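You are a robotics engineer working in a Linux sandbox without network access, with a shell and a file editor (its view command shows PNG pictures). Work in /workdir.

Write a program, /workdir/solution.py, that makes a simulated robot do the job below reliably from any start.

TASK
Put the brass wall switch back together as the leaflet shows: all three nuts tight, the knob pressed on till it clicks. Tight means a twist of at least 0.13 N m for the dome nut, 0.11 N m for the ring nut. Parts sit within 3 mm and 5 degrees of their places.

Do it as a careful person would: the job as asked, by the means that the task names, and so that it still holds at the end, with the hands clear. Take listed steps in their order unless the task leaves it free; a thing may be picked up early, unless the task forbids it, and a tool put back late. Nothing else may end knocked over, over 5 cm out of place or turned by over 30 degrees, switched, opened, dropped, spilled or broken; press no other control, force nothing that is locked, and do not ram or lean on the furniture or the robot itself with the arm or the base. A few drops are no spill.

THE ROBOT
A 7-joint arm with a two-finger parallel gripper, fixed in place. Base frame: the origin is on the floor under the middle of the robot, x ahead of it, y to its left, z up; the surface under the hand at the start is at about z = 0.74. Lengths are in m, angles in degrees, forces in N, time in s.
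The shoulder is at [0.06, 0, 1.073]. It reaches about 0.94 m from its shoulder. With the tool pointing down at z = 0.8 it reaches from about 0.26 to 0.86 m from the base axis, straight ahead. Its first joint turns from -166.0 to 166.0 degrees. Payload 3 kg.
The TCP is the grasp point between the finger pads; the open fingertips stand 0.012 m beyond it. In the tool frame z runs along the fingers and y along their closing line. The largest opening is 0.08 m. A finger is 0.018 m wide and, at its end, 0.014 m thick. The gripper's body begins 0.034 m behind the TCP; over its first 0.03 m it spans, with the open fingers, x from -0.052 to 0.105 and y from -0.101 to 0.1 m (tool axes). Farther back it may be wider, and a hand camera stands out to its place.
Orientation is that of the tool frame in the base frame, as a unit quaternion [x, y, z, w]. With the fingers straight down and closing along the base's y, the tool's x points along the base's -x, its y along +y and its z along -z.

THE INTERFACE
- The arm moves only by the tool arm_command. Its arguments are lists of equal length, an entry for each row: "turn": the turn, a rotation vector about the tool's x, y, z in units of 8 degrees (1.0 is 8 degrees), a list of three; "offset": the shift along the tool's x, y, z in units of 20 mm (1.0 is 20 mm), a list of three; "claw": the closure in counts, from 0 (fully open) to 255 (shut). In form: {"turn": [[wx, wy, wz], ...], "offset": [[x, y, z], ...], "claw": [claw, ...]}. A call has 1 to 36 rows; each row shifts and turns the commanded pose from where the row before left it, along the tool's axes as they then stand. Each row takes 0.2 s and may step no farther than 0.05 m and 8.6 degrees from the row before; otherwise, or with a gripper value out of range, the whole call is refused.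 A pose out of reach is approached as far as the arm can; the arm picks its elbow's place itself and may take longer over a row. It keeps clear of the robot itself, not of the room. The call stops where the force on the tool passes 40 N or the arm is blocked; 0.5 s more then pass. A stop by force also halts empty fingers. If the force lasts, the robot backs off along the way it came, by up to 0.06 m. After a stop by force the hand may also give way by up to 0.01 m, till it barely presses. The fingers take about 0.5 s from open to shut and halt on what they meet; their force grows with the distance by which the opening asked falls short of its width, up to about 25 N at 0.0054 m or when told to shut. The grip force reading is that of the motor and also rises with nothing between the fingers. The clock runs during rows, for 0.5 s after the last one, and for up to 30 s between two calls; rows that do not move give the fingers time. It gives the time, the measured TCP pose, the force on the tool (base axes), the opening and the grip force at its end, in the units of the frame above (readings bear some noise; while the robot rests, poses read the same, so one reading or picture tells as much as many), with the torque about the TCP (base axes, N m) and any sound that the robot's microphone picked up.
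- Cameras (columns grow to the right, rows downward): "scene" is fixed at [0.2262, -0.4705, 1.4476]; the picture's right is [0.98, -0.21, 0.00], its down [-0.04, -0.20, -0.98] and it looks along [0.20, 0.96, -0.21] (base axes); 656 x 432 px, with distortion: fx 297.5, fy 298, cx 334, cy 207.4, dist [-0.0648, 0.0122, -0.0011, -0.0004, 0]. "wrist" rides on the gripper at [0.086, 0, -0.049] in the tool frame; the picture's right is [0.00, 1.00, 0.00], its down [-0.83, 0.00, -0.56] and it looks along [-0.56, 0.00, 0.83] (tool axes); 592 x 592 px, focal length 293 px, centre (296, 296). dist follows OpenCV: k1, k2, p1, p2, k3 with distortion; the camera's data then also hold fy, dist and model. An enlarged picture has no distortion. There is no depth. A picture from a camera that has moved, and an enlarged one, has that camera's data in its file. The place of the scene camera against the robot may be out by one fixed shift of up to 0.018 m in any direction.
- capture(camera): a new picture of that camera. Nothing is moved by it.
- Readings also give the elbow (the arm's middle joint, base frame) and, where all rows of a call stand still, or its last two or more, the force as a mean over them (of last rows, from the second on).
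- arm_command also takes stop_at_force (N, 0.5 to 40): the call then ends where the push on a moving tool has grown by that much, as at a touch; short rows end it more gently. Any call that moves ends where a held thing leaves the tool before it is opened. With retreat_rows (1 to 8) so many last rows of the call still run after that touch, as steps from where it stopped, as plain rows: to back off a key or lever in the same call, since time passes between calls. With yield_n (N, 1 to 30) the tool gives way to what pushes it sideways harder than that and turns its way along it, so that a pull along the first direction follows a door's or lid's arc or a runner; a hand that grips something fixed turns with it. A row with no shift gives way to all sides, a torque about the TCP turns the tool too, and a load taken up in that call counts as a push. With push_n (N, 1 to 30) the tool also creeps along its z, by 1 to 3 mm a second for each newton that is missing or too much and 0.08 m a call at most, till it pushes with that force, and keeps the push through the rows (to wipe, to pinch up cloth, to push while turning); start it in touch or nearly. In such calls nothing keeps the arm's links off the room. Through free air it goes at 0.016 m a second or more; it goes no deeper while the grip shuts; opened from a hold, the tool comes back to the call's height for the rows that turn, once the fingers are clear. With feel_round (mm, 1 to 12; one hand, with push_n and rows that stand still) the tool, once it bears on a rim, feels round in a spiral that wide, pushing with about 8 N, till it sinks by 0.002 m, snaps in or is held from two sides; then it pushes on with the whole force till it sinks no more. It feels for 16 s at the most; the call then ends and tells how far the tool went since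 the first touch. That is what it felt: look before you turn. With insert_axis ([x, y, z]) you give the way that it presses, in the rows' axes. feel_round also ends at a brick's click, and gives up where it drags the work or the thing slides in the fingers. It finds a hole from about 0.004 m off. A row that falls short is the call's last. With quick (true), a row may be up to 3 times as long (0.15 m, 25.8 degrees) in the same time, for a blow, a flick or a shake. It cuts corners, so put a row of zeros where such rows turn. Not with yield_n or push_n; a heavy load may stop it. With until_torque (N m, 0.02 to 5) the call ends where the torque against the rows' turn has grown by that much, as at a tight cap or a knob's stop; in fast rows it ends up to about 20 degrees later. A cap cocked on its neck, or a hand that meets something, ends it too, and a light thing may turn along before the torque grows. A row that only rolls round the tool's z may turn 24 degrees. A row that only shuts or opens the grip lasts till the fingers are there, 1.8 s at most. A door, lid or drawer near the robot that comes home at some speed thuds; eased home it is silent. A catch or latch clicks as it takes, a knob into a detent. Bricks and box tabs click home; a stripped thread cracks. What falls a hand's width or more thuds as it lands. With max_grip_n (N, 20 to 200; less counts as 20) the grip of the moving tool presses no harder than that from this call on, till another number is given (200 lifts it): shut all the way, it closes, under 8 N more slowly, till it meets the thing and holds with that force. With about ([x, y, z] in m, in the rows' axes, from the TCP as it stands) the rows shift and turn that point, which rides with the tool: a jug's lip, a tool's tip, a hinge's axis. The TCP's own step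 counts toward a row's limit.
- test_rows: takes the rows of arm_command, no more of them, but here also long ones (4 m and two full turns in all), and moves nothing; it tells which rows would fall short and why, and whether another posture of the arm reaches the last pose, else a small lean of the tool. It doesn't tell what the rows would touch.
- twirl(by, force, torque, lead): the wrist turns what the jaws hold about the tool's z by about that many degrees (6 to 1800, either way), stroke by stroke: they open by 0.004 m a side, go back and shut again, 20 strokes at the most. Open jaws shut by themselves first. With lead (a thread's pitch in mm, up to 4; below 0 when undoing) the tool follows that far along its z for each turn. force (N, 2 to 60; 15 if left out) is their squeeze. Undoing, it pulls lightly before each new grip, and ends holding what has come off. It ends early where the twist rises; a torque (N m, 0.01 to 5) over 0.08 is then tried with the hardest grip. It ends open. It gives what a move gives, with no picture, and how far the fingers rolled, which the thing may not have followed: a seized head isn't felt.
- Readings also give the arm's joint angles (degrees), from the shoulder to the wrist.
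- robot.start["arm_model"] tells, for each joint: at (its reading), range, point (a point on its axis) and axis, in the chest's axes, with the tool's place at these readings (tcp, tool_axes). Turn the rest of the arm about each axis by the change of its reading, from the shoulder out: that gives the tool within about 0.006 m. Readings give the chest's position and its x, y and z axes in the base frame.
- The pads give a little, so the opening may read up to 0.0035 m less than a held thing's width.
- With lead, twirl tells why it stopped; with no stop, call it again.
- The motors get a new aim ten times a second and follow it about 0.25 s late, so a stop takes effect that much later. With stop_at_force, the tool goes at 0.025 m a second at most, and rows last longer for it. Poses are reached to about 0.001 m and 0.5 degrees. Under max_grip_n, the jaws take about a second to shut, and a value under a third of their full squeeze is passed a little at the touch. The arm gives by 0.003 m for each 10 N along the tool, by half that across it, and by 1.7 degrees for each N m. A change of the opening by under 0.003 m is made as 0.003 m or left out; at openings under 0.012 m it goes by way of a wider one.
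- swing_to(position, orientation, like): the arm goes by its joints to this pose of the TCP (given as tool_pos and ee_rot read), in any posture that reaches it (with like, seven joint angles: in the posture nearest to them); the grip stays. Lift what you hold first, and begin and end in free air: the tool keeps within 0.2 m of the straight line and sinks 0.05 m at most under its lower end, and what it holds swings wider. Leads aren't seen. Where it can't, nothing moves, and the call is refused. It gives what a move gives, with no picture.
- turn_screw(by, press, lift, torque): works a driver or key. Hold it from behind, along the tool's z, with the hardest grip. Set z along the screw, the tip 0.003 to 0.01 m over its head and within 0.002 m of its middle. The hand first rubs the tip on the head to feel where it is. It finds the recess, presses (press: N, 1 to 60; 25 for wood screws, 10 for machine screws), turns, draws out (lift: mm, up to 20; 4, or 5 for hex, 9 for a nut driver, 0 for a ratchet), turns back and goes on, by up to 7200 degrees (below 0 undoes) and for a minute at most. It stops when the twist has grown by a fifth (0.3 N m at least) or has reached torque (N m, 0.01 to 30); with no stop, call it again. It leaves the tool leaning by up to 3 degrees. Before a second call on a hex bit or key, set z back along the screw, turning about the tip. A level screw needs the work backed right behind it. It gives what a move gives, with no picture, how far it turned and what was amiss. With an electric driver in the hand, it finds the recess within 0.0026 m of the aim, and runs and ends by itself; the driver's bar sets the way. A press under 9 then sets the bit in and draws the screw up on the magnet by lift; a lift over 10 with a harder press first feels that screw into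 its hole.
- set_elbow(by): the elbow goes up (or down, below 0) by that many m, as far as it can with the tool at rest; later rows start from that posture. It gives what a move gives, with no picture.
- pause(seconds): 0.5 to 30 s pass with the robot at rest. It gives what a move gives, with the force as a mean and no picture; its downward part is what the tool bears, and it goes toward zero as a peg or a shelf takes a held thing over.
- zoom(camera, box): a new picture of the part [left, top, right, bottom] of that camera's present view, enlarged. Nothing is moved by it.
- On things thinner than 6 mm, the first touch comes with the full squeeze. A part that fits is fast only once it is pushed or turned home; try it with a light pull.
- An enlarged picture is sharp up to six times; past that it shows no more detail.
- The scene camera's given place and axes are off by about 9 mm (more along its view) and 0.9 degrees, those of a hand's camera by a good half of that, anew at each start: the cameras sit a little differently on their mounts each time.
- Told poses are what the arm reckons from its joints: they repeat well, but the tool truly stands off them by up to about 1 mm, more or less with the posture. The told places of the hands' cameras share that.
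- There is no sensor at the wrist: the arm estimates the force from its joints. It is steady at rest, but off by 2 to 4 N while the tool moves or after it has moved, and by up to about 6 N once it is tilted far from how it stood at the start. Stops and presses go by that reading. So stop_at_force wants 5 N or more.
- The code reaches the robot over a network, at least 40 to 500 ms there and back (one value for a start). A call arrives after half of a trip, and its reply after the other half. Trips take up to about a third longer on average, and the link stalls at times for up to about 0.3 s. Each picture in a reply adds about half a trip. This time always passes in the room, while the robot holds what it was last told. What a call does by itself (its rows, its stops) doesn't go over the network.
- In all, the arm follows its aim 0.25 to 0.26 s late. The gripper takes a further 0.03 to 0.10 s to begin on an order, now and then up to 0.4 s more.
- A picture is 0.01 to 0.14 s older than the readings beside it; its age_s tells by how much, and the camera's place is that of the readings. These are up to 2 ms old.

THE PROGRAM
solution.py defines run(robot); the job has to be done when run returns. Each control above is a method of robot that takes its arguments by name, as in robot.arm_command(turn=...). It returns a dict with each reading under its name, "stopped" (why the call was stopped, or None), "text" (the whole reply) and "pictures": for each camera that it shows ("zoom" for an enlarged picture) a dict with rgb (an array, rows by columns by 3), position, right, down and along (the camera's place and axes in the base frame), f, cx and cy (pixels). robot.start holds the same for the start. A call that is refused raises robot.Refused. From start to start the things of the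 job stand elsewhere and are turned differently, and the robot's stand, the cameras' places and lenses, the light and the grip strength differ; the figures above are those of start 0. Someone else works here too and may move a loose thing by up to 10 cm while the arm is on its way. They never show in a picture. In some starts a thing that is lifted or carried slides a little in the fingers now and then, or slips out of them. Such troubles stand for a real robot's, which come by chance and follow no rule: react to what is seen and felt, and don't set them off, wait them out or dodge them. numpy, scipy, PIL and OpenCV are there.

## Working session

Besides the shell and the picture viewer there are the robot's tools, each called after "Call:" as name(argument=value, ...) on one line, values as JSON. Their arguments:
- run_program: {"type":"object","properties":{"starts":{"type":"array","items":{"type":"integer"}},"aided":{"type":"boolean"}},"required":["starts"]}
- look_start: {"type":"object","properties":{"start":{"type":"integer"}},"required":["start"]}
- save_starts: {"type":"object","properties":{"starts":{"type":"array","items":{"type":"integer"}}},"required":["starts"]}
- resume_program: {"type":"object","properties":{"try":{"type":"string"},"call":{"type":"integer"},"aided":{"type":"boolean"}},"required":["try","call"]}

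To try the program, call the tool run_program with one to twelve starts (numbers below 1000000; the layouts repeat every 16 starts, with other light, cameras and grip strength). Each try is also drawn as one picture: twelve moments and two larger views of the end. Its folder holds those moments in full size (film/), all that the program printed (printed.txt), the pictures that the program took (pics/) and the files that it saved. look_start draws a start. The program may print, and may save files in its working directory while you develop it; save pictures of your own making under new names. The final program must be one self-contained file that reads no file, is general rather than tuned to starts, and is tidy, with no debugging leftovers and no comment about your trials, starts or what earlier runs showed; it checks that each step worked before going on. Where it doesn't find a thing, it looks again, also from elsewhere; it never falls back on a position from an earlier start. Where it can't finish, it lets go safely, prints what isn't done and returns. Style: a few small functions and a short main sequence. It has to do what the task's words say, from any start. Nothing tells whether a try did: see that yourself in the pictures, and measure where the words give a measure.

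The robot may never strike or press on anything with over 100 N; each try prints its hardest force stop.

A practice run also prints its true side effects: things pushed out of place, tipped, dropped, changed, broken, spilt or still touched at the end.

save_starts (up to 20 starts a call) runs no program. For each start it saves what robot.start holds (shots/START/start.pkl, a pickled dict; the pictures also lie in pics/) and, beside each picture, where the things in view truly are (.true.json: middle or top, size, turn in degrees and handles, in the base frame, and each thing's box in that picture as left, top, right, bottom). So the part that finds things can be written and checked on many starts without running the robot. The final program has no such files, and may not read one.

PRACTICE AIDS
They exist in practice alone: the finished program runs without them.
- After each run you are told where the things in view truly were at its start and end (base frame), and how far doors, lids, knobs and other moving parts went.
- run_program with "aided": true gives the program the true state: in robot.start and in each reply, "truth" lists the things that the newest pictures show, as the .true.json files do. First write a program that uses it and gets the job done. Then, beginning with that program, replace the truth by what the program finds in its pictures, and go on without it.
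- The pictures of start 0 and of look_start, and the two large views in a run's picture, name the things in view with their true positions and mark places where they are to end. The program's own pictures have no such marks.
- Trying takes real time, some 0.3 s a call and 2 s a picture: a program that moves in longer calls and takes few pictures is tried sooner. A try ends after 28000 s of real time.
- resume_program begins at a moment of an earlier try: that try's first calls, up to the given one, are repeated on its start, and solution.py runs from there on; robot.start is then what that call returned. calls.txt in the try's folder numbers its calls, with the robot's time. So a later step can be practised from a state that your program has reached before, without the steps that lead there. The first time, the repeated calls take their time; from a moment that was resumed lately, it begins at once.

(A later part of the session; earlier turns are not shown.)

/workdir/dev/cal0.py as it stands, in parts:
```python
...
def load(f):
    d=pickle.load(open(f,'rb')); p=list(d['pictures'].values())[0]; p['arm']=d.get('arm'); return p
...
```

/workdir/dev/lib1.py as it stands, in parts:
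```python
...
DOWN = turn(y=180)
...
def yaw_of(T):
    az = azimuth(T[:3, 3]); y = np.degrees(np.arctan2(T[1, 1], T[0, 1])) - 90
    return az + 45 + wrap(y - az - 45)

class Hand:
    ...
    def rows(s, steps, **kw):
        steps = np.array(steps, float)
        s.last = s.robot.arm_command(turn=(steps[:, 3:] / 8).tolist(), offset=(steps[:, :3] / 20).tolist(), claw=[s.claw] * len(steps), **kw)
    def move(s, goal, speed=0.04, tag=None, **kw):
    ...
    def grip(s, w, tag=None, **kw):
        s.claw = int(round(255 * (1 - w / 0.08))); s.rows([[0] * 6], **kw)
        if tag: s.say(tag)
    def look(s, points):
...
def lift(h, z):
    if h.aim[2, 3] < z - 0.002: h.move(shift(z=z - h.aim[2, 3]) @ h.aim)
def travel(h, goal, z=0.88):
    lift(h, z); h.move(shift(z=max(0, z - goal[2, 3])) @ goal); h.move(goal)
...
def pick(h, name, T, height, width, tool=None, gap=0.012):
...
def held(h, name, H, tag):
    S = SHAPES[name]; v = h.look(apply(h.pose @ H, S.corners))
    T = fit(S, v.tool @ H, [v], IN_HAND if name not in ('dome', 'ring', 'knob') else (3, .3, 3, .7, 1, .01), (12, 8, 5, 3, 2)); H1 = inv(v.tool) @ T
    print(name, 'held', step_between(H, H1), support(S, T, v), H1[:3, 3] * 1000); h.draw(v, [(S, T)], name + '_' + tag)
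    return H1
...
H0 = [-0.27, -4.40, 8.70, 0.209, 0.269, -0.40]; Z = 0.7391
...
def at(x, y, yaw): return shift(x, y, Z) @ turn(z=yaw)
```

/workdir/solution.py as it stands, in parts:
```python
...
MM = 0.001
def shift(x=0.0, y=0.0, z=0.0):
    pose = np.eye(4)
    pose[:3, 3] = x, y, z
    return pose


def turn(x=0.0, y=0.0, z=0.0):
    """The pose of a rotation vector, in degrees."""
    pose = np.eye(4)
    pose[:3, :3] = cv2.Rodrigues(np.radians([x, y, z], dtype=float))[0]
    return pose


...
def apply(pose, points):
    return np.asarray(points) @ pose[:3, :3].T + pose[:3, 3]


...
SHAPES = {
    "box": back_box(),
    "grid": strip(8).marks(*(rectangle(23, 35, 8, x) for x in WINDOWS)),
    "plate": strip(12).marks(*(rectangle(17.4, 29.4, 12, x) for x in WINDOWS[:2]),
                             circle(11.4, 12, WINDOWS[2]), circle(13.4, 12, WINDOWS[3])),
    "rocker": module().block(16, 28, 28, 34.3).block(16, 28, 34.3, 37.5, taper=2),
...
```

```bash
cd /workdir; cat src/30_vision.py; cat dev/lib1.py; cat dev/build.sh; cat dev/mont.py
```

```text
class View:
    """A picture, with the camera's told pose, the correction to it, and what may stand in the way."""

    def __init__(self, picture, correction, blockers=()):
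        axes = Rotation.from_matrix(np.c_[picture["right"], picture["down"], picture["along"]])
        self.told = shift(*picture["position"])
        self.told[:3, :3] = axes.as_matrix()
        self.correction, self.blockers = correction, list(blockers)
        self.focal, self.centre = picture["f"], np.array([picture["cx"], picture["cy"]]) - 0.5
        self.rgb = np.asarray(picture["rgb"])
        self.tones = cv2.GaussianBlur(np.sqrt(self.rgb.astype(np.float32) + 4), (0, 0), 0.7)

    @property
    def camera(self):
        return self.told @ self.correction

    def pixels(self, local):
        return self.centre + self.focal * local[..., :2] / np.maximum(local[..., 2:], 1e-3)

    def project(self, points):
        return self.pixels(apply(inv(self.camera), points))

    def contains(self, pixels, margin=3):
        return ((pixels > margin) & (pixels < np.array(self.rgb.shape[1::-1]) - 1 - margin)).all(-1)


def placed_solids(shape, pose):
    return [planes @ inv(pose) for planes in shape.solids]


def hidden(points, eye, solids):
    """Which points lie behind one of the convex solids, as seen from the eye."""
    behind = np.zeros(len(points), bool)
    for planes in solids:
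        rate = (eye - points) @ planes[:, :3].T
        reach = -(points @ planes[:, :3].T + planes[:, 3] + 0.08 * MM) / np.where(abs(rate) < 1e-12, 1e-12, rate)
        behind |= np.where(rate < 0, reach, 0).max(1).clip(0) < np.where(rate >= 0, reach, 1).min(1)
    return behind


def contour(shape, pose, view, spacing=4.0):
    """Points along the edges that the view should show: in the shape's frame, as pixels, and their normals."""
    edges = [shape.edges]
    for corners in shape.rounds:
        outline = cv2.convexHull(view.project(apply(pose, corners)).astype(np.float32), returnPoints=False)
        edges.append(sides(corners[outline.ravel()]))
    edges = np.concatenate(edges)
    ends = view.project(apply(pose, edges))
    runs = ends[:, 1] - ends[:, 0]
    lengths = np.linalg.norm(runs, axis=1).clip(1e-6, 2000)
    along = np.interp(np.arange(spacing / 2, lengths.sum(), spacing), np.r_[0, lengths.cumsum()], np.arange(len(edges) + 1))
    index, share = along.astype(int), (along % 1)[:, None]
    points = edges[index, 0] * (1 - share) + edges[index, 1] * share
    normals = runs[index, ::-1] * [1, -1] / np.linalg.norm(runs[index], axis=1, keepdims=True).clip(1e-6)
    world = apply(pose, points)
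    pixels = view.project(world)
    shown = view.contains(pixels)
    shown[shown] = ~hidden(world[shown], view.camera[:3, 3], placed_solids(shape, pose) + view.blockers)
    return points[shown], pixels[shown], normals[shown]


def nearest_edges(view, pixels, normals, reach):
    """How far along each normal the picture has its likeliest edge, and how clear that edge is (0 to 1)."""
    steps = np.arange(-reach - 1, reach + 1.01, 0.5)
    profile = 0
    for aside in (-1.5, 0, 1.5):
        spots = (pixels + aside * normals[:, ::-1] * [1, -1])[:, None] + steps[:, None] * normals[:, None]
        profile += cv2.remap(view.tones, spots.astype(np.float32), None, cv2.INTER_LINEAR, borderMode=cv2.BORDER_REPLICATE) / 3
    slope = np.linalg.norm(profile[:, 2:] - profile[:, :-2], axis=2)
    before, here, after, steps = slope[:, :-2], slope[:, 1:-1], slope[:, 2:], steps[2:-2]
    peaks = (here >= before) & (here >= after)
    best = np.arange(len(pixels)), (np.sqrt(here) * peaks * np.exp(-(steps / reach) ** 2)).argmax(1)
    fine = (before[best] - after[best]) / (before[best] - 2 * here[best] + after[best] - 1e-9)
    return steps[best[1]] + fine.clip(-1, 1) / 4, ((here[best] - 0.08) / 0.4).clip(0, 1) * peaks.any(1)


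def fit(shape, pose, views, freedom, reaches=(12, 8, 5, 3, 2), camera_freedom=None):
    """Moves a shape till its edges lie on those of the views. The freedoms give the doubt in each part of a
    step (see nudge); with camera_freedom the views' correction is fitted too."""
    doubt = np.r_[freedom, camera_freedom or []]
    step, correction = np.zeros(len(doubt)), views[0].correction

    def misses(trial):
        moved, camera = pose @ nudge(trial[:6]), correction @ nudge(trial[6:]) if camera_freedom else correction
        return np.concatenate([((view.pixels(apply(inv(view.told @ camera) @ moved, points)) - goals) * normals).sum(1)
                               for view, points, normals, goals, _ in matches])

    for reach in reaches:
        matches = []
        for view in views:
            points, pixels, normals = contour(shape, pose @ nudge(step[:6]), view)
            if len(points):
                offsets, clarity = nearest_edges(view, pixels, normals, reach)
                matches.append((view, points, normals, pixels + offsets[:, None] * normals, clarity))
        if not matches:
            break
        miss, clarity = misses(step), np.concatenate([match[-1] for match in matches])
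        slopes = np.stack([(misses(step + probe) - miss) / 1e-3 for probe in np.eye(len(step)) * 1e-3], 1)
        change, stiffness = np.zeros(len(step)), 10 / doubt ** 2
        for _ in range(8):
            weighted = slopes.T * clarity / (1 + ((miss + slopes @ change) * 4 / reach) ** 2)
            change = -np.linalg.solve(weighted @ slopes + np.diag(stiffness), weighted @ miss + stiffness * step)
        step += change
        for view in views if camera_freedom else ():
            view.correction = correction @ nudge(step[6:])
    return pose @ nudge(step[:6])


def support(shape, pose, view):
    """The share of the shape's edges that the view bears out."""
    _, pixels, normals = contour(shape, pose, view)
    if len(pixels) < 12:
        return 0.0
    offsets, clarity = nearest_edges(view, pixels, normals, 5)
    return float(np.mean(np.sqrt(clarity) * (abs(offsets) < 1.6)))
import pickle
np.set_printoptions(precision=2, suppress=True, linewidth=160)
DOWN = turn(y=180)
MOUNT = shift(0.086, 0, -0.0482); MOUNT[:3, :3] = Rotation.from_matrix(np.c_[[0, 1, 0], [-0.8268, 0, -0.5625], [-0.5625, 0, 0.8268]]).as_matrix()
ON_TABLE = (5, 5, 0.3, 0.1, 0.1, 10)
IN_HAND = (3, 0.3, 3, 0.7, 3, 0.7)

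def azimuth(p): return np.degrees(np.arctan2(p[1], p[0] - 0.06))
def yaw_of(T):
    az = azimuth(T[:3, 3]); y = np.degrees(np.arctan2(T[1, 1], T[0, 1])) - 90
    return az + 45 + wrap(y - az - 45)

class Hand:
    def __init__(s, robot, h):
        s.robot = robot; s.last = robot.start; s.aim = s.pose; s.claw = int(round(255 * (1 - s.last['grip_width'] / 0.08))); s.corr = nudge(h); s.quiet = True
    @property
    def pose(s):
        T = shift(*s.last['tool_pos']); T[:3, :3] = Rotation.from_quat(s.last['ee_rot']).as_matrix(); return T
    def path(s, goal, speed):
        a, b = yaw_of(s.aim), yaw_of(goal)
        t0, t1 = turn(z=-a) @ s.aim, turn(z=-b) @ goal
        rv = step_between(t0, t1)[3:]; d = goal[:3, 3] - s.aim[:3, 3]
        n = max(1, int(np.ceil(max(norm(d) / speed, (abs(b - a) + norm(rv)) / 8))))
        out = []
        for k in np.arange(1, n + 1) / n:
            T = turn(z=a + (b - a) * k) @ t0 @ turn(*rv * k); T[:3, 3] = s.aim[:3, 3] + d * k; out.append(T)
        return out
    def rows(s, steps, **kw):
        steps = np.array(steps, float)
        s.last = s.robot.arm_command(turn=(steps[:, 3:] / 8).tolist(), offset=(steps[:, :3] / 20).tolist(), claw=[s.claw] * len(steps), **kw)
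    def move(s, goal, speed=0.04, tag=None, **kw):
        P = [s.aim] + s.path(goal, speed) + [goal]
        steps = [step_between(a, b) for a, b in zip(P, P[1:])]
        for i in range(0, len(steps), 36):
            s.rows(steps[i:i + 36], **kw)
            if s.last['stopped']: break
        e = step_between(goal, s.pose)
        s.aim = s.pose if s.last['stopped'] or norm(e[:3]) > 4 or 'push_n' in kw else goal @ nudge(0.3 * e * (not kw))
        if tag or s.last['stopped']: s.say(tag, e)
    def say(s, tag, e=None):
        print(tag, 'z', s.last['tool_pos'][2], 'e', e, 'F', s.last['wrist_force'], 'T', s.last['torque'], 'w', s.last['grip_width'], s.last['gripper_force'], (s.last['stopped'] or '')[:60], s.last['clock'],
              {k: v for k, v in s.last.items() if not k.startswith('stopped') and k not in ('text', 'clock', 'tool_pos', 'ee_rot', 'wrist_force', 'torque', 'grip_width', 'gripper_force', 'joint angles', 'elbow', "joints allow a turn about the tool's z of", 'chest position', 'chest axes', 'truth', 'pictures', 'mean force', 'arm_model')})
    def grip(s, w, tag=None, **kw):
        s.claw = int(round(255 * (1 - w / 0.08))); s.rows([[0] * 6], **kw)
        if tag: s.say(tag)
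    def look(s, points):
        cam = inv(s.pose @ MOUNT @ s.corr); q = apply(cam, points); u = 296 + 292.6 * q[:, :2] / q[:, 2:]
        half = np.clip(np.ptp(u, axis=0).max() / 2 + 15, 50, 296); c = np.clip((u.min(0) + u.max(0)) / 2, half, 592 - half)
        pic = s.robot.zoom(camera='wrist', box=[int(round(v)) for v in (*(c - half), *(c + half))])['pictures']['zoom']
        v = View(pic, s.corr); v.tool = v.told @ inv(MOUNT); w = s.last['grip_width']
        for side in (1, -1):
            for pts in ([(x, w / 2 + y, z) for x in (-.0095, .0095) for y in (0, .0145) for z in (.012, -.008)],
                        [(x, w / 2 + y, z) for x in (-.011, .011) for y, z in ((.007, -.008), (.016, -.004), (.017, -.025), (.027, -.022))]):
                v.blockers.append(half_spaces(apply(v.tool, np.array(pts) * [1, side, 1])))
        return v
    def draw(s, v, items, name):
        im = v.rgb.copy()
        for shape, T in items:
            for u in contour(shape, T, v, 6)[1]: cv2.circle(im, tuple((u * 16).astype(int)), 14, (0, 255, 0), -1, cv2.LINE_AA, 4)
        cv2.imwrite(name + '.png', im[..., ::-1])

def lift(h, z):
    if h.aim[2, 3] < z - 0.002: h.move(shift(z=z - h.aim[2, 3]) @ h.aim)
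def travel(h, goal, z=0.88):
    lift(h, z); h.move(shift(z=max(0, z - goal[2, 3])) @ goal); h.move(goal)
def best_tool(T, height):
    c = [T @ shift(z=height) @ turn(z=k) @ DOWN for k in (0, 180)]
    return min(c, key=lambda t: abs(yaw_of(t) - azimuth(t[:3, 3]) - 20))
def pick(h, name, T, height, width, tool=None, gap=0.012):
    S = SHAPES[name]; G = inv(T) @ (best_tool(T, height) if tool is None else tool)
    h.grip(min(0.08, width + gap))
    travel(h, T @ G @ shift(0.0 if name in ('grid', 'plate') else -0.04, 0, -0.14 if name in ('grid', 'plate') else -0.09))
    v = h.look(apply(T, S.corners)); T1 = fit(S, T, [v], ON_TABLE if name not in ('dome', 'ring', 'knob') else (5, 5, .3, .1, .1, .01), (20, 12, 8, 5, 3, 2) if name not in ('grid', 'plate') else (4, 3, 2))
    print(name, 'seen', step_between(T, T1), support(S, T1, v)); h.draw(v, [(S, T1)], name + '_seen')
    T = shift(*T1[:2, 3], T[2, 3]) @ turn(z=heading(T1))
    h.move(T @ G @ shift(z=-0.06)); h.move(T @ G @ shift(z=-0.02)); h.move(T @ G, 0.003, 'down', stop_at_force=8)
    h.grip(0, 'grip'); G = inv(T) @ h.pose; G[1, 3] = 0
    lift(h, 0.87); h.say('lifted')
    return inv(G)
def held(h, name, H, tag):
    S = SHAPES[name]; v = h.look(apply(h.pose @ H, S.corners))
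    T = fit(S, v.tool @ H, [v], IN_HAND if name not in ('dome', 'ring', 'knob') else (3, .3, 3, .7, 1, .01), (12, 8, 5, 3, 2)); H1 = inv(v.tool) @ T
    print(name, 'held', step_between(H, H1), support(S, T, v), H1[:3, 3] * 1000); h.draw(v, [(S, T)], name + '_' + tag)
    return H1
def seat(B, x, z, H, psi=90):
    c = [B @ shift(x * MM, 0, z * MM) @ turn(z=k) @ inv(H) for k in (0, 180)]
    return min(c, key=lambda t: abs(yaw_of(t) - azimuth(t[:3, 3]) - psi))
H0 = [-0.27, -4.40, 8.70, 0.209, 0.269, -0.40]; Z = 0.7391
B = shift(0.4873, 0.4321, Z) @ turn(z=-45.1)
def at(x, y, yaw): return shift(x, y, Z) @ turn(z=yaw)
#!/bin/bash
# usage: build.sh out files...
out=$1; shift; : > $out; first=1
for f in "$@"; do [ $first = 1 ] || printf '\n\n' >> $out; first=0; cat $f >> $out; done
import sys,pickle,cv2,numpy as np,glob
def load(f):
    d=pickle.load(open(f,'rb')); p=list(d['pictures'].values())[0]; return p
def mont(ims,cols,out,size=None,labels=None):
    ims=[np.ascontiguousarray(cv2.resize(i,(size,size),interpolation=cv2.INTER_AREA) if size else i) for i in ims]
    if labels:
        for i,l in zip(ims,labels): cv2.putText(i,l,(3,14),0,0.5,(255,255,0),1)
    while len(ims)%cols: ims.append(np.zeros_like(ims[0]))
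    cv2.imwrite(out,np.vstack([np.hstack(ims[i:i+cols]) for i in range(0,len(ims),cols)])[...,::-1])
if __name__=='__main__':
    cols=int(sys.argv[1]); size=int(sys.argv[2]); out=sys.argv[3]
    fs=sys.argv[4:]
    mont([load(f)['rgb'] if f.endswith('pkl') else cv2.imread(f)[...,::-1] for f in fs],cols,out,size,[f.split('/')[-1][:-4] for f in fs])
```

```bash
cd /workdir; ls shots/0 shots/0/pics; python3 -c "
import json,glob
f=sorted(glob.glob('shots/3/pics/*.true.json'))
print(f)
for x in f: print(open(x).read()[:2500]); print()
"; python3 dev/mont.py 4 400 tmp/allw.png $(for i in $(seq 0 15); do ls shots/$i/pics/*wrist.png; done)
```

```text
shots/0:
pics
start.pkl

shots/0/pics:
000_scene.json
000_scene.png
000_scene.true.json
000_wrist.json
000_wrist.png
000_wrist.true.json
['shots/3/pics/000_scene.true.json', 'shots/3/pics/000_wrist.true.json']
{"time_s": 0.0, "things": [{"name": "switch grid", "centre": [0.784, 0.164, 0.744], "size": [0.176, 0.058, 0.008], "yaw": 48.0, "tilt": 0, "foot_top_z": [0.74, 0.748], "box": [243, 232, 270, 265]}, {"name": "rocker switch", "centre": [0.7, 0.31, 0.759], "size": [0.027, 0.042, 0.038], "yaw": 138.0, "tilt": 0, "foot_top_z": [0.74, 0.778], "box": [211, 229, 223, 242]}, {"name": "rocker switch", "centre": [0.658, 0.062, 0.759], "size": [0.027, 0.042, 0.038], "yaw": -123.0, "tilt": 0, "foot_top_z": [0.74, 0.778], "box": [231, 270, 246, 284]}, {"name": "dimmer module", "centre": [0.569, 0.091, 0.766], "size": [0.027, 0.042, 0.051], "yaw": 97.0, "tilt": 0, "foot_top_z": [0.74, 0.791], "box": [197, 277, 215, 295]}, {"name": "pilot lamp", "centre": [0.675, -0.241, 0.759], "size": [0.027, 0.042, 0.038], "yaw": -153.0, "tilt": 0, "foot_top_z": [0.74, 0.778], "box": [292, 329, 312, 348]}, {"name": "brass cover plate", "centre": [0.832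, -0.247, 0.746], "size": [0.176, 0.058, 0.012], "yaw": -87.0, "tilt": 0, "foot_top_z": [0.74, 0.752], "box": [320, 286, 380, 336]}, {"name": "dome nut", "centre": [0.549, 0.0, 0.747], "size": [0.018, 0.018, 0.015], "yaw": 133.0, "tilt": 0, "foot_top_z": [0.74, 0.755], "box": [211, 306, 218, 314]}, {"name": "dome nut", "centre": [0.631, -0.17, 0.747], "size": [0.018, 0.018, 0.015], "yaw": -70.0, "tilt": 0, "foot_top_z": [0.74, 0.755], "box": [269, 329, 276, 338]}, {"name": "dimmer knob", "centre": [0.674, -0.087, 0.75], "size": [0.027, 0.027, 0.02], "yaw": 34.0, "tilt": 0, "foot_top_z": [0.74, 0.76], "box": [264, 299, 274, 311]}]}

{"time_s": 0.0, "things": [{"name": "switch grid", "centre": [0.784, 0.164, 0.744], "size": [0.176, 0.058, 0.008], "yaw": 48.0, "tilt": 0, "foot_top_z": [0.74, 0.748], "box": [184, 368, 266, 420]}, {"name": "rocker switch", "centre": [0.7, 0.31, 0.759], "size": [0.027, 0.042, 0.038], "yaw": 138.0, "tilt": 0, "foot_top_z": [0.74, 0.778], "box": [282, 361, 308, 387]}, {"name": "rocker switch", "centre": [0.658, 0.062, 0.759], "size": [0.027, 0.042, 0.038], "yaw": -123.0, "tilt": 0, "foot_top_z": [0.74, 0.778], "box": [145, 344, 170, 372]}, {"name": "dimmer module", "centre": [0.569, 0.091, 0.766], "size": [0.027, 0.042, 0.051], "yaw": 97.0, "tilt": 0, "foot_top_z": [0.74, 0.791], "box": [146, 305, 175, 334]}, {"name": "pilot lamp", "centre": [0.675, -0.241, 0.759], "size": [0.027, 0.042, 0.038], "yaw": -153.0, "tilt": 0, "foot_top_z": [0.74, 0.778], "box": [0, 350, 15, 372]}, {"name": "brass cover plate", "centre": [0.832, -0.247, 0.746], "size": [0.176, 0.058, 0.012], "yaw": -87.0, "tilt": 0, "foot_top_z": [0.74, 0.752], "box": [0, 398, 86, 421]}, {"name": "dome nut", "centre": [0.549, 0.0, 0.747], "size": [0.018, 0.018, 0.015], "yaw": 133.0, "tilt":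 0, "foot_top_z": [0.74, 0.755], "box": [98, 299, 113, 312]}, {"name": "dome nut", "centre": [0.631, -0.17, 0.747], "size": [0.018, 0.018, 0.015], "yaw": -70.0, "tilt": 0, "foot_top_z": [0.74, 0.755], "box": [20, 336, 35, 347]}, {"name": "dimmer knob", "centre": [0.674, -0.087, 0.75], "size": [0.027, 0.027, 0.02], "yaw": 34.0, "tilt": 0, "foot_top_z": [0.74, 0.76], "box": [71, 351, 93, 369]}]}
```

View /workdir/tmp/allw.png

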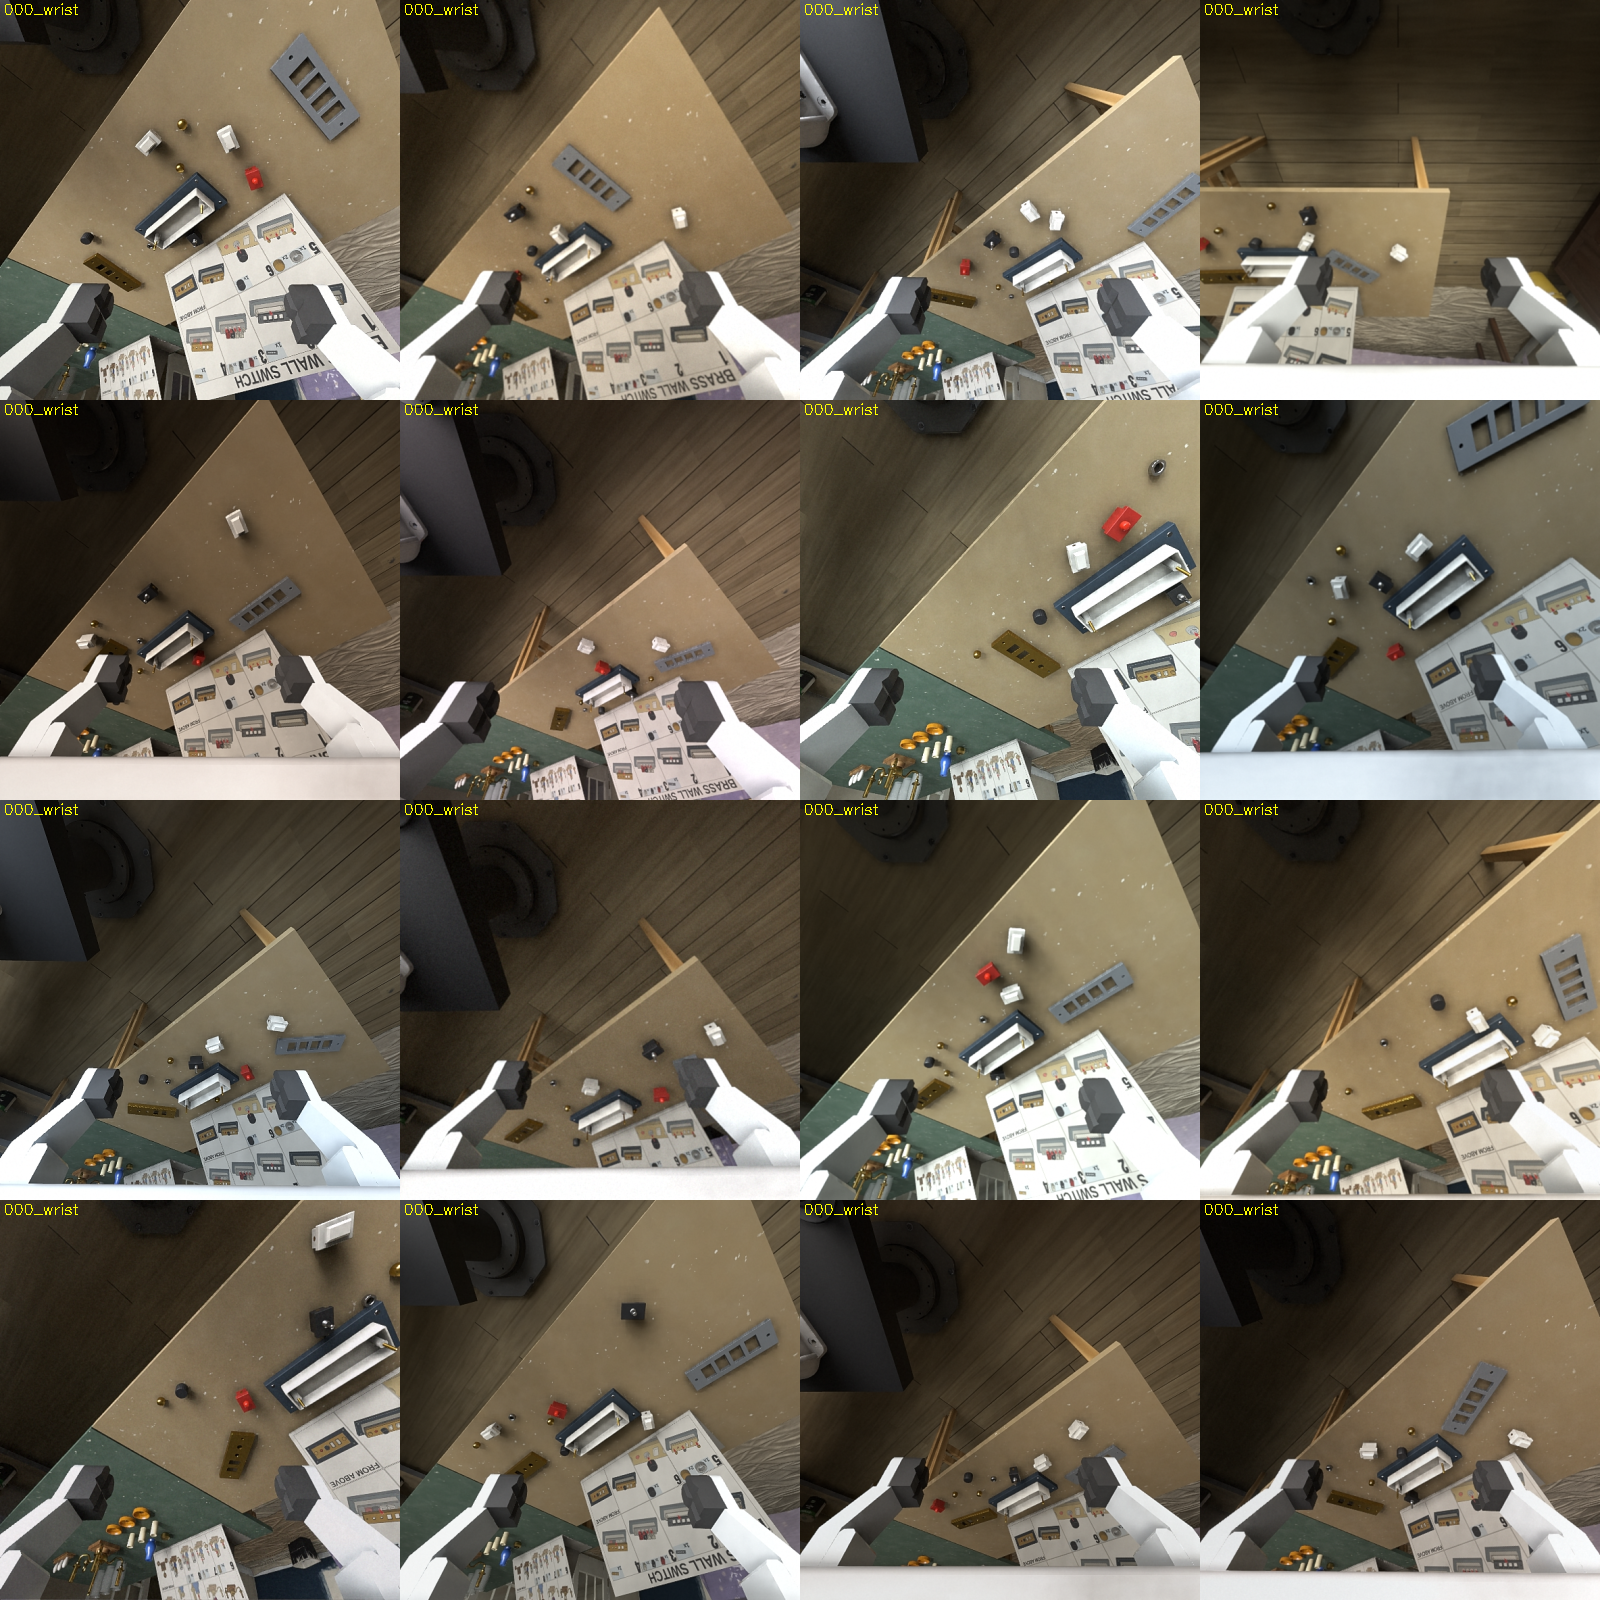

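```bash
cd /workdir; for f in 5 6 7 8; do echo "--- e$f"; cat dev/e$f.py; done; ls runs/010_start0 runs/013_start0; tail -5 runs/010_start0/calls.txt | cut -c1-200; cat runs/009_start0/printed.txt | cut -c1-250 | head -30
```

```text
--- e5
def run(robot):
    h = Hand(robot, H0)
    H = pick(h, 'grid', at(.2265, .6772, 50.55), 0.0135, 0.058, gap=0.02)
    H = held(h, 'grid', H, 'h0')
    goal = seat(B, 0, 42, H)
    travel(h, shift(z=0.034) @ goal); h.say('hover', step_between(shift(z=0.034) @ goal, h.pose))
    H = held(h, 'grid', H, 'h1'); goal = seat(B, 0, 42, H)
    h.move(shift(z=0.031) @ goal, tag='near')
    h.move(shift(z=0.022) @ goal, 0.001, 'in', stop_at_force=7)
    h.move(shift(z=-0.002) @ goal, 0.002, 'home', stop_at_force=7)
    h.grip(0.07); lift(h, 0.90)
    for i, (name, T, x) in enumerate([('rocker', at(.3079, .387, -136.8), -46.5), ('rocker', at(.300, .531, 118), -15.5), ('lamp', at(.380, .5915, 114.5), 46.5), ('dimmer', at(.5505, .470, -56.85), 15.5)]):
        H = pick(h, name, T, 0.0215 + 0.012, 0.042, gap=0.008)
        H = held(h, name, H, 'h0')
        goal = seat(B, x, 30, H)
        travel(h, shift(z=0.03) @ goal, 0.89)
        H = held(h, name, H, 'h1'); goal = seat(B, x, 30, H)
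        h.move(shift(z=0.023) @ goal, tag='near')
        h.move(shift(z=0.015) @ goal, 0.001, 'in', stop_at_force=7)
        h.move(shift(z=-0.003) @ goal, 0.002, 'home', stop_at_force=7)
        h.grip(0.05); lift(h, 0.90)
    v = h.look(apply(B, SHAPES['box'].corners))
--- e6
def run(robot):
    h = Hand(robot, H0)
    H = pick(h, 'plate', at(.7186, .2212, 35.39), 0.0145, 0.058, gap=0.02)
    H = held(h, 'plate', H, 'h0')
    goal = B @ shift(z=0.051) @ inv(H)
    print(yaw_of(goal) - azimuth(goal[:3, 3]))
    travel(h, shift(z=0.040) @ goal, 0.89)
    H = held(h, 'plate', H, 'h1'); goal = B @ shift(z=0.051) @ inv(H)
    h.move(shift(z=0.024) @ goal, 0.005, tag='near')
    h.move(shift(z=0.005) @ goal, 0.001, 'in', stop_at_force=7)
    h.move(shift(z=-0.003) @ goal, 0.001, 'home', stop_at_force=7)
    h.grip(0.07); lift(h, 0.90)
    H = pick(h, 'dome', at(.2787, .448, 0), 0.0145, 0.018)
    H = held(h, 'dome', H, 'h0')
    H0_ = H.copy(); H = shift(*H[:3, 3]) @ inv(DOWN)
    goal = seat(B, 76, 70, H)
    travel(h, shift(z=0.008) @ goal, 0.89)
    held(h, 'dome', H, 'h1')
    h.move(shift(z=-0.007) @ goal, 0.0007, 'touch', stop_at_force=5)
    print('nut bottom', (inv(B) @ h.pose @ H)[:3, 3] * 1000)
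    held(h, 'dome', H, 'h2')
--- e7
def run(robot):
    h = Hand(robot, H0); h.claw = 166
    def st(tag, n=4):
        T = [h.last['torque'][2]]
        for i in range(n):
            h.last = robot.pause(seconds=0.5); T.append(h.last['torque'][2])
        t = [t for t in h.last.get('truth', []) if t['name'] == 'dome nut'][-1:]
        print(tag, 'yaw %.2f' % yaw_of(h.pose), 'z', h.last['tool_pos'][2], 'F', h.last['wrist_force'], 'T', T, '%.3f' % np.mean(T[1:]), h.last['grip_width'], h.last['stopped'], [(x['yaw'], x['centre'][2]) for x in t], [k for k in h.last if 'sound' in k or 'hear' in k])
    P = h.pose[:3, 3]
    h.move(shift(*P) @ turn(z=-25) @ DOWN); h.move(shift(P[0], P[1], 0.8153) @ turn(z=-25) @ DOWN)
    st('free', 8)
    h.grip(0); st('grip')
    for i in range(6):
        h.rows([[0,0,0,0,0,1]]*2); st('turn2')
    for i in range(3):
        h.rows([[0,0,0,0,0,2]]*4); st('turn8')
    h.grip(0.026); st('open', 8)
    h.look(apply(B @ shift(0.076, 0, 0.062), SHAPES['dome'].corners * 1.6))
    h.rows([[0,0,0,0,0,-8]]*4); st('back')
    h.grip(0); st('grip')
    for i in range(3):
        h.rows([[0,0,0,0,0,2]]*4); st('turn8')
    h.grip(0.026); st('open', 8)
--- e8
def run(robot):
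    h = Hand(robot, H0)
    def st(tag, name='ring nut'):
        t = [t for t in h.last.get('truth', []) if t['name'] == name][-1:]
        print(tag, 'yaw %.1f' % yaw_of(h.pose), (inv(B) @ h.pose)[:3, 3] * 1000, 'F', h.last['wrist_force'], 'T', h.last['torque'][2], h.last['grip_width'], (h.last['stopped'] or '')[:50], [(x['yaw'], x['foot_top_z'], x['tilt']) for x in t], h.last['clock'], round(time.time() - t0))
    import time; t0 = time.time()
    lift(h, 0.9)
    T = at(.5958, .3485, 0)
    H = pick(h, 'ring', T, 0.014, 0.018, tool=T @ shift(z=0.014) @ turn(z=45) @ DOWN)
    H = held(h, 'ring', H, 'h0')
    H = shift(*H[:3, 3]) @ inv(DOWN)
    az = azimuth(B[:3, 3])
    goal = B @ shift(0.0155, 0, 0.069); goal = shift(*goal[:3, 3]) @ turn(z=az + 185) @ inv(H)
    travel(h, shift(z=0.018) @ goal, 0.89)
    h.move(shift(z=0.003) @ goal, 0.003, 'near')
    held(h, 'ring', H, 'h1')
    h.move(shift(z=-0.005) @ goal, 0.0007, 'touch', stop_at_force=5)
    print('nut bottom', (inv(B) @ h.pose @ H)[:3, 3] * 1000); st('touch')
    held(h, 'ring', H, 'h2')
    C = (B @ shift(0.0155, 0, 0.0815))[:3, 3]
    h.rows([[0, 0, 0.1, 0, 0, 23.5]] * 12); st('first')
    h.aim = h.pose
    for k in range(7):
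        h.grip(0.024)
        h.move(shift(*C) @ turn(z=yaw_of(h.aim)) @ DOWN) if k == 0 else None
        h.rows([[0, 0, 0, 0, 0, -23.5]] * 12); st('back')
        if k in (0, 3, 6):
            v = h.look(apply(B @ shift(0.0155, 0, 0.062), SHAPES['ring'].corners * 1.6))
        h.grip(0)
        h.rows([[0, 0, 0, 0, 0, 23.5]] * 12); st('turn')
    h.grip(0.024); st('open')
runs/010_start0:
calls.txt
film
film.png
pics
printed.txt
solution.py

runs/013_start0:
calls.txt
film
film.png
pics
printed.txt
ring_h0.png
ring_h1.png
ring_h2.png
ring_seen.png
solution.py
137 250.8 s zoom
138 316.3 s twirl
139 316.4 s zoom
140 359.0 s twirl
141 359.1 s zoom
[25.3, 32.9, 12.9, 113.0, -12.0, 35.4, -89.1] 135.0776485911179
twirl z 0.8202 e None F [-0.8, -1.6, -0.2] T [0.23, -0.06, -0.07] w 0.0281 0.1  200.2 {'fingers rolled': 360.0, 'strokes': 3}
[51.4, 33.1, -13.4, 112.9, 12.9, 35.5, 74.6] -45.02806323670106
clock: 200.2
tool_pos: [0.5413, 0.378, 0.8202]
ee_rot: [0.383, 0.924, 0.0, -0.002]
wrist_force: [-0.8, -1.6, -0.2]
mean force: [-0.4, -1.36, -0.4]
torque: [0.23, -0.06, -0.07]
grip_width: 0.0281
gripper_force: 0.1
joint angles: [51.4, 33.1, -13.4, 112.9, 12.9, 35.5, 74.6]
elbow: [0.2239, 0.1758, 1.2941]
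chest position: [0.0002, 0.0001, 1.0729]
chest axes: [[1.0, 0.0, 0.0], [0.0, 1.0, 0.0], [0.0, 0.0, 1.0]]
fingers rolled: 360.0
strokes: 3
[{'name': 'dome nut', 'centre': [0.365, 0.44, 0.747], 'size': [0.018, 0.018, 0.015], 'yaw': 166.0, 'tilt': 0, 'foot_top_z': [0.74, 0.755]}, {'name': 'dome nut', 'centre': [0.541, 0.378, 0.815], 'size': [0.018, 0.018, 0.015], 'yaw': 172.0, 'tilt': 0, 
twirl z 0.8205 e None F [-0.5, -0.7, 1.7] T [0.02, -0.15, -0.03] w 0.0281 0.0  225.4 {'fingers rolled': 360.0, 'strokes': 3}
[48.1, 32.6, -10.0, 113.2, 9.8, 34.9, 76.7] -45.13430131079741

[{'name': 'dome nut', 'centre': [0.365, 0.44, 0.747], 'size': [0.018, 0.018, 0.015], 'yaw': 166.0, 'tilt': 0, 'foot_top_z': [0.74, 0.755]}, {'name': 'dome nut', 'centre': [0.541, 0.378, 0.814], 'size': [0.018, 0.018, 0.015], 'yaw': 171.0, 'tilt': 0, 
twirl z 0.8201 e None F [0.9, -1.4, -0.6] T [0.02, -0.01, -0.02] w 0.0281 0.1  250.6 {'fingers rolled': 360.0, 'strokes': 3}
[48.3, 32.7, -10.2, 113.2, 9.7, 34.9, 76.7] -45.028265813011586

[{'name': 'dome nut', 'centre': [0.365, 0.44, 0.747], 'size': [0.018, 0.018, 0.015], 'yaw': 166.0, 'tilt': 0, 'foot_top_z': [0.74, 0.755]}, {'name': 'dome nut', 'centre': [0.541, 0.378, 0.813], 'size': [0.018, 0.018, 0.015], 'yaw': 171.0, 'tilt': 0, 
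```

```bash
cd /workdir; cat > dev/truth.py <<'E'
import json,glob,numpy as np
def truth(s):
    T={}
    for f in sorted(glob.glob(f'/workdir/shots/{s}/pics/*.true.json')):
        for t in json.load(open(f))['things']: T[(t['name'],tuple(t['centre']))]=t
    return list(T.values())
if __name__=='__main__':
    import sys
    for s in sys.argv[1:]:
        print(s,[(t['name'],t['centre'][:2],t['yaw']) for t in truth(s)])
E
python3 dev/truth.py 0; cat runs/013_start0/printed.txt | cut -c1-220 | head -30; cat runs/013_start0/calls.txt | sed -n '138,175p' | tr '\n' ';'
```

```text
0 [('switch grid', [0.227, 0.677], 51.0), ('rocker switch', [0.3, 0.531], 118.0), ('rocker switch', [0.308, 0.387], -137.0), ('dimmer module', [0.551, 0.47], -57.0), ('pilot lamp', [0.38, 0.591], 115.0), ('brass cover plate', [0.719, 0.221], 36.0), ('dome nut', [0.365, 0.44], 166.0), ('dome nut', [0.279, 0.448], 37.0), ('ring nut', [0.596, 0.348], -143.0), ('dimmer knob', [0.566, 0.188], 117.0)]
ring seen [-0.03  0.35  0.3   0.01 -0.   -0.  ] 0.5911006331443787
down z 0.7808 e [ -2.67   0.51 -27.7   -2.19  -0.41  -0.54] F [1.3, -1.2, -0.4] T [0.28, 0.02, -0.07] w 0.0309 0.1 stopped in row 4: the force on the tool changed by as much a 368.1 {}
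grip z 0.7808 e None F [1.5, -1.7, 0.2] T [0.22, 0.09, -0.15] w 0.0 19.8  369.1 {}
lifted z 0.8696 e None F [0.0, -2.2, 0.4] T [0.32, -0.03, -0.09] w 0.0 19.8  370.5 {}
ring held [-0.06 -0.01 -0.2  -0.02 -0.01 -0.  ] 0.04828489571809769 [ 1.04 -0.75 41.9 ]
near z 0.8522 e [ 0.01 -0.08  0.8  -0.1  -0.05 -0.25] F [-1.1, -0.3, -0.7] T [0.15, -0.3, -0.03] w 0.0 19.3  380.2 {}
ring held [-0.41 -0.05  1.16  0.02 -0.26  0.  ] 0.16031207144260406 [ 1.45 -0.8  40.74]
touch z 0.8452 e [ 0.1  -0.28 -0.2  -0.1  -0.05 -0.25] F [-0.6, -2.4, 0.8] T [0.2, -0.26, 0.0] w 0.0 19.4  383.7 {}
nut bottom [15.28  0.04 64.2 ]
touch yaw 230.6 [ 16.05  -0.89 106.1 ] F [-0.6, -2.4, 0.8] T 0.0 0.0  [(-143.0, [0.74, 0.748], 0)] 383.7 27
ring held [-0.85 -0.09  1.    0.12 -0.1   0.  ] 0.0951019674539566 [ 1.89 -0.84 40.9 ]
first yaw -52.1 [ 15.77  -1.03 105.2 ] F [-0.6, -1.7, -0.8] T 0.07 0.0  [(-143.0, [0.74, 0.748], 0)] 386.9 30
back yaw 230.7 [15.84  0.73 82.1 ] F [2.3, -1.3, 0.1] T -0.15 0.0239  [(-143.0, [0.74, 0.748], 0)] 391.9 37
turn yaw -52.0 [16.76 -0.75 82.3 ] F [-3.9, -3.3, 3.6] T 0.07 0.005  [(-143.0, [0.74, 0.748], 0)] 396.2 52
back yaw 230.6 [16.76  0.24 82.2 ] F [-1.3, -0.8, 2.6] T 0.0 0.0239  [(-143.0, [0.74, 0.748], 0)] 400.8 60
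turn yaw -52.3 [16.41 -0.68 82.2 ] F [-1.5, -3.7, 2.7] T -0.05 0.005  [(-143.0, [0.74, 0.748], 0)] 404.8 72
back yaw 6.8 [15.7   1.02 82.5 ] F [0.9, -0.3, -0.4] T -0.14 0.0239 stopped in row 4: the force on the tool passed its [(-143.0, [0.74, 0.748], 0)] 407.6 76
turn yaw 243.3 [16.05 -0.61 84.2 ] F [-6.5, -9.0, 5.1] T -0.09 0.005  [(-143.0, [0.74, 0.748], 0)] 411.2 86
back yaw 165.8 [15.84  1.72 82.7 ] F [-0.1, -0.6, 1.5] T 0.01 0.0241  [(-143.0, [0.74, 0.748], 0)] 415.8 92
turn yaw 243.1 [14.99  0.03 82.4 ] F [-5.9, -4.7, 2.0] T -0.1 0.0053  [(-143.0, [0.74, 0.748], 0)] 420.0 106
back yaw 165.8 [16.4  1.3 82.4] F [1.5, -0.2, -0.2] T -0.01 0.0241  [(-143.0, [0.74, 0.748], 0)] 424.5 113
turn yaw 243.2 [15.13  0.17 82.4 ] F [-6.2, -3.3, 1.5] T -0.11 0.0053  [(-143.0, [0.74, 0.748], 0)] 428.5 125
back yaw 166.0 [16.12  1.58 82.9 ] F [-1.4, -2.3, -0.5] T 0.03 0.0241  [(-143.0, [0.74, 0.748], 0)] 433.0 130
turn yaw 243.1 [15.34  0.1  83.  ] F [-4.6, -4.5, 3.6] T -0.1 0.005  [(-143.0, [0.74, 0.748], 0)] 437.2 144
back yaw 165.9 [15.77  1.23 82.4 ] F [0.4, -0.9, 0.7] T -0.07 0.0241  [(-143.0, [0.74, 0.748], 0)] 441.7 152
turn yaw 243.2 [15.2  0.1 82.4] F [-6.1, -4.9, 1.1] T -0.05 0.0053  [(-143.0, [0.74, 0.748], 0)] 446.2 167
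open yaw 243.0 [14.99  0.03 82.4 ] F [0.1, -1.3, 0.4] T -0.11 0.0241  [(-143.0, [0.74, 0.748], 0)] 447.6 170
138 316.3 s twirl;139 316.4 s zoom;140 359.0 s twirl;141 359.1 s zoom;142 360.3 s arm_command;143 361.7 s arm_command;144 363.1 s arm_command;145 364.1 s arm_command;146 364.2 s zoom;147 365.5 s arm_command;148 366.7 s arm_command;149 368.1 s arm_command;150 369.1 s arm_command;151 370.5 s arm_command;152 370.6 s zoom;153 371.7 s arm_command;154 377.4 s arm_command;155 378.4 s arm_command;156 380.2 s arm_command;157 380.3 s zoom;158 383.7 s arm_command;159 383.8 s zoom;160 386.9 s arm_command;161 387.9 s arm_command;162 388.9 s arm_command;163 391.9 s arm_command;164 392.1 s zoom;165 393.2 s arm_command;166 396.2 s arm_command;167 397.6 s arm_command;168 400.8 s arm_command;169 401.8 s arm_command;170 404.8 s arm_command;171 406.2 s arm_command;172 407.6 s arm_command;173 408.6 s arm_command;174 411.2 s arm_command;175 412.7 s arm_command;
```

```bash
cd /workdir; cat > dev/e9.py <<'E'
def run(robot):
    import time; t0 = time.time()
    h = Hand(robot, H0)
    def st(tag, name='ring nut'):
        t = [t for t in h.last.get('truth', []) if t['name'] == name][-1:]
        print(tag, 'yaw %.0f' % yaw_of(h.pose), (inv(B) @ h.pose)[:3, 3] * 1000, 'F', h.last['wrist_force'], 'T', h.last['torque'][2], h.last['grip_width'], (h.last['stopped'] or '')[:50], [(x['yaw'], x['foot_top_z'][0], x['tilt']) for x in t], h.last['clock'], round(time.time() - t0))
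    lift(h, 0.9)
    T = at(.5958, .3485, 0)
    H = pick(h, 'ring', T, 0.0155, 0.018, tool=T @ shift(z=0.0155) @ turn(z=135) @ DOWN)
    H = held(h, 'ring', H, 'h0')
    H = shift(*H[:3, 3]) @ inv(DOWN)
    C = (B @ shift(0.0155, 0, 0))[:3, 3]
    def tool(z, yaw): return shift(C[0], C[1], Z + z * MM) @ turn(z=yaw) @ DOWN
    y0 = 134.9
    goal = shift(C[0], C[1], Z + 0.069) @ turn(z=y0 + 30) @ inv(H)
    travel(h, shift(z=0.018) @ goal, 0.89)
    h.move(shift(z=0.004) @ goal, 0.003, 'near')
    held(h, 'ring', H, 'h1')
    h.move(shift(z=-0.005) @ goal, 0.0007, 'touch', stop_at_force=5)
    print('nut bottom', (inv(B) @ h.pose @ H)[:3, 3] * 1000); st('touch')
    held(h, 'ring', H, 'h2')
    h.rows([[0, 0, 0.05, 0, 0, 20]] * 3); st('first')
    h.aim = h.pose
    zt = 80
    for k in range(12):
        h.grip(0.0235)
        h.move(tool(zt, y0 + 30)); st('back')
        if k in (0, 5, 11):
            v = h.look(apply(B @ shift(0.0155, 0, 0.062), SHAPES['ring'].corners * 1.6))
        h.grip(0)
        h.rows([[0, 0, 0.05, 0, 0, 20]] * 3); st('turn'); h.aim = tool(zt, y0 - 30)
    h.grip(0.0235); st('open')
    print(list(h.last))
E
dev/build.sh solution.py src/00* src/10* src/20* src/30* dev/lib1.py dev/e9.py
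```

```text
(no output)
```

Call:
resume_program(try="013_start0", call=141, aided=true)

```text
start 0: the program ran to its end; ended at 456 s after 71 calls; force stops 0; side effects: sw cover is still touched; picture: runs/014_start0/film.png
truly, at the start (base frame, m): switch grid middle [0.227, 0.677, 0.744], turned 51.0 degrees; rocker switch middle [0.3, 0.531, 0.759], turned 118.0 degrees; rocker switch middle [0.308, 0.387, 0.759], turned -137.0 degrees; dimmer module middle [0.551, 0.47, 0.766], turned -57.0 degrees; pilot lamp middle [0.38, 0.591, 0.759], turned 115.0 degrees; brass cover plate middle [0.719, 0.221, 0.746], turned 36.0 degrees; dome nut middle [0.365, 0.44, 0.747], turned 166.0 degrees; dome nut middle [0.279, 0.448, 0.747], turned 37.0 degrees; ring nut middle [0.596, 0.348, 0.744], turned -143.0 degrees; dimmer knob middle [0.566, 0.188, 0.75], turned 117.0 degrees
truly, at the end (base frame, m): switch grid middle [0.487, 0.432, 0.787], turned 135.0 degrees; rocker switch middle [0.476, 0.443, 0.79], turned 135.0 degrees; rocker switch middle [0.454, 0.465, 0.79], turned -45.0 degrees; dimmer module middle [0.498, 0.421, 0.797], turned -45.0 degrees; pilot lamp middle [0.519, 0.399, 0.79], turned 135.0 degrees; brass cover plate middle [0.487, 0.432, 0.797], turned -45.0 degrees; dome nut middle [0.365, 0.44, 0.747], turned 166.0 degrees; dome nut middle [0.541, 0.378, 0.811], turned 173.0 degrees; ring nut middle [0.498, 0.421, 0.813], turned -166.0 degrees; dimmer knob middle [0.566, 0.188, 0.75], turned 117.0 degrees; leaflet middle [0.643, 0.592, 0.873], turned -45.0 degrees
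88.3 42
back yaw 165 [15.63  0.66 78.3 ] F [-0.8, -2.1, -1.9] T 0.1 0.0235  [(127.0, 0.811, 0)] 392.0 45
turn yaw 105 [16.19 -0.61 78.2 ] F [-2.3, -4.1, 0.3] T -0.06 0.0172  [(69.0, 0.811, 1)] 394.2 50
back yaw 165 [15.63  0.24 78.5 ] F [-0.4, -1.0, -1.1] T -0.09 0.0233  [(69.0, 0.811, 0)] 398.1 54
turn yaw 104 [15.91 -0.47 78.2 ] F [-3.5, -4.9, 2.5] T -0.05 0.0172  [(9.0, 0.811, 1)] 400.3 59
back yaw 165 [16.05  0.1  78.1 ] F [-0.7, -1.4, 0.3] T -0.13 0.0233  [(9.0, 0.811, 0)] 404.1 63
turn yaw 105 [15.91 -0.89 77.9 ] F [-1.6, -3.7, 1.1] T -0.02 0.0174  [(-52.0, 0.811, 0)] 406.4 67
back yaw 165 [15.98  0.31 77.7 ] F [1.0, -1.7, 0.4] T -0.04 0.0233  [(-52.0, 0.811, 0)] 409.9 70
turn yaw 104 [15.77 -0.75 77.5 ] F [-1.7, -3.1, 1.2] T -0.1 0.0174  [(-112.0, 0.811, 0)] 412.3 75
back yaw 165 [15.84  0.45 77.7 ] F [-0.7, -0.6, -0.1] T -0.02 0.0233  [(-112.0, 0.81, 0)] 415.8 78
turn yaw 105 [15.84 -0.54 77.6 ] F [-3.3, -4.0, 1.4] T 0.04 0.0174  [(-172.0, 0.81, 0)] 418.3 83
back yaw 165 [15.63  0.38 77.5 ] F [-1.5, -0.9, 0.2] T 0.1 0.0233  [(-172.0, 0.81, 0)] 421.7 86
turn yaw 105 [15.84 -0.54 77.8 ] F [-0.2, -4.2, 0.8] T 0.04 0.0174  [(129.0, 0.81, 0)] 424.0 92
back yaw 165 [15.91  0.66 76.8 ] F [-0.2, -0.4, -0.8] T -0.06 0.0233  [(129.0, 0.81, 0)] 427.7 96
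turn yaw 105 [16.55 -0.68 76.6 ] F [-1.0, -3.2, -0.2] T 0.07 0.0172  [(71.0, 0.81, 1)] 429.9 102
back yaw 165 [15.55  0.88 76.8 ] F [-0.8, -0.9, -1.4] T -0.07 0.0233  [(71.0, 0.81, 0)] 433.8 109
turn yaw 105 [16.9  -0.75 76.8 ] F [-2.5, -6.1, -0.2] T 0.04 0.0172  [(13.0, 0.81, 1)] 436.0 116
back yaw 165 [15.41  0.45 76.7 ] F [0.5, -2.4, 0.9] T -0.1 0.0233  [(13.0, 0.809, 0)] 439.9 124
turn yaw 105 [16.26 -0.25 76.6 ] F [-2.7, -4.1, 0.9] T -0.04 0.0172  [(-47.0, 0.809, 0)] 442.1 134
back yaw 165 [15.27  0.73 76.8 ] F [-3.0, -1.3, 2.6] T -0.15 0.0233  [(-47.0, 0.809, 0)] 445.6 144
turn yaw 105 [15.98 -0.25 76.6 ] F [-1.8, -3.7, 2.9] T -0.11 0.0172  [(-106.0, 0.809, 1)] 447.8 155
back yaw 165 [15.13  0.31 76.7 ] F [-2.3, -0.3, 2.5] T -0.06 0.0233  [(-106.0, 0.809, 0)] 451.6 167
turn yaw 105 [16.05 -0.18 76.6 ] F [-1.0, -2.4, 4.5] T -0.11 0.0174  [(-166.0, 0.809, 0)] 454.2 178
open yaw 105 [15.98 -0.25 76.6 ] F [1.1, -1.7, 0.8] T -0.16 0.0233  [(-166.0, 0.809, 0)] 455.9 183
['stopped', 'text', 'clock', 'tool_pos', 'ee_rot', 'wrist_force', 'mean force', 'torque', 'grip_width', 'gripper_force', 'joint angles', 'elbow', "joints allow a turn about the tool's z of", 'chest position', 'chest axes', 'truth', 'pictures']
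```

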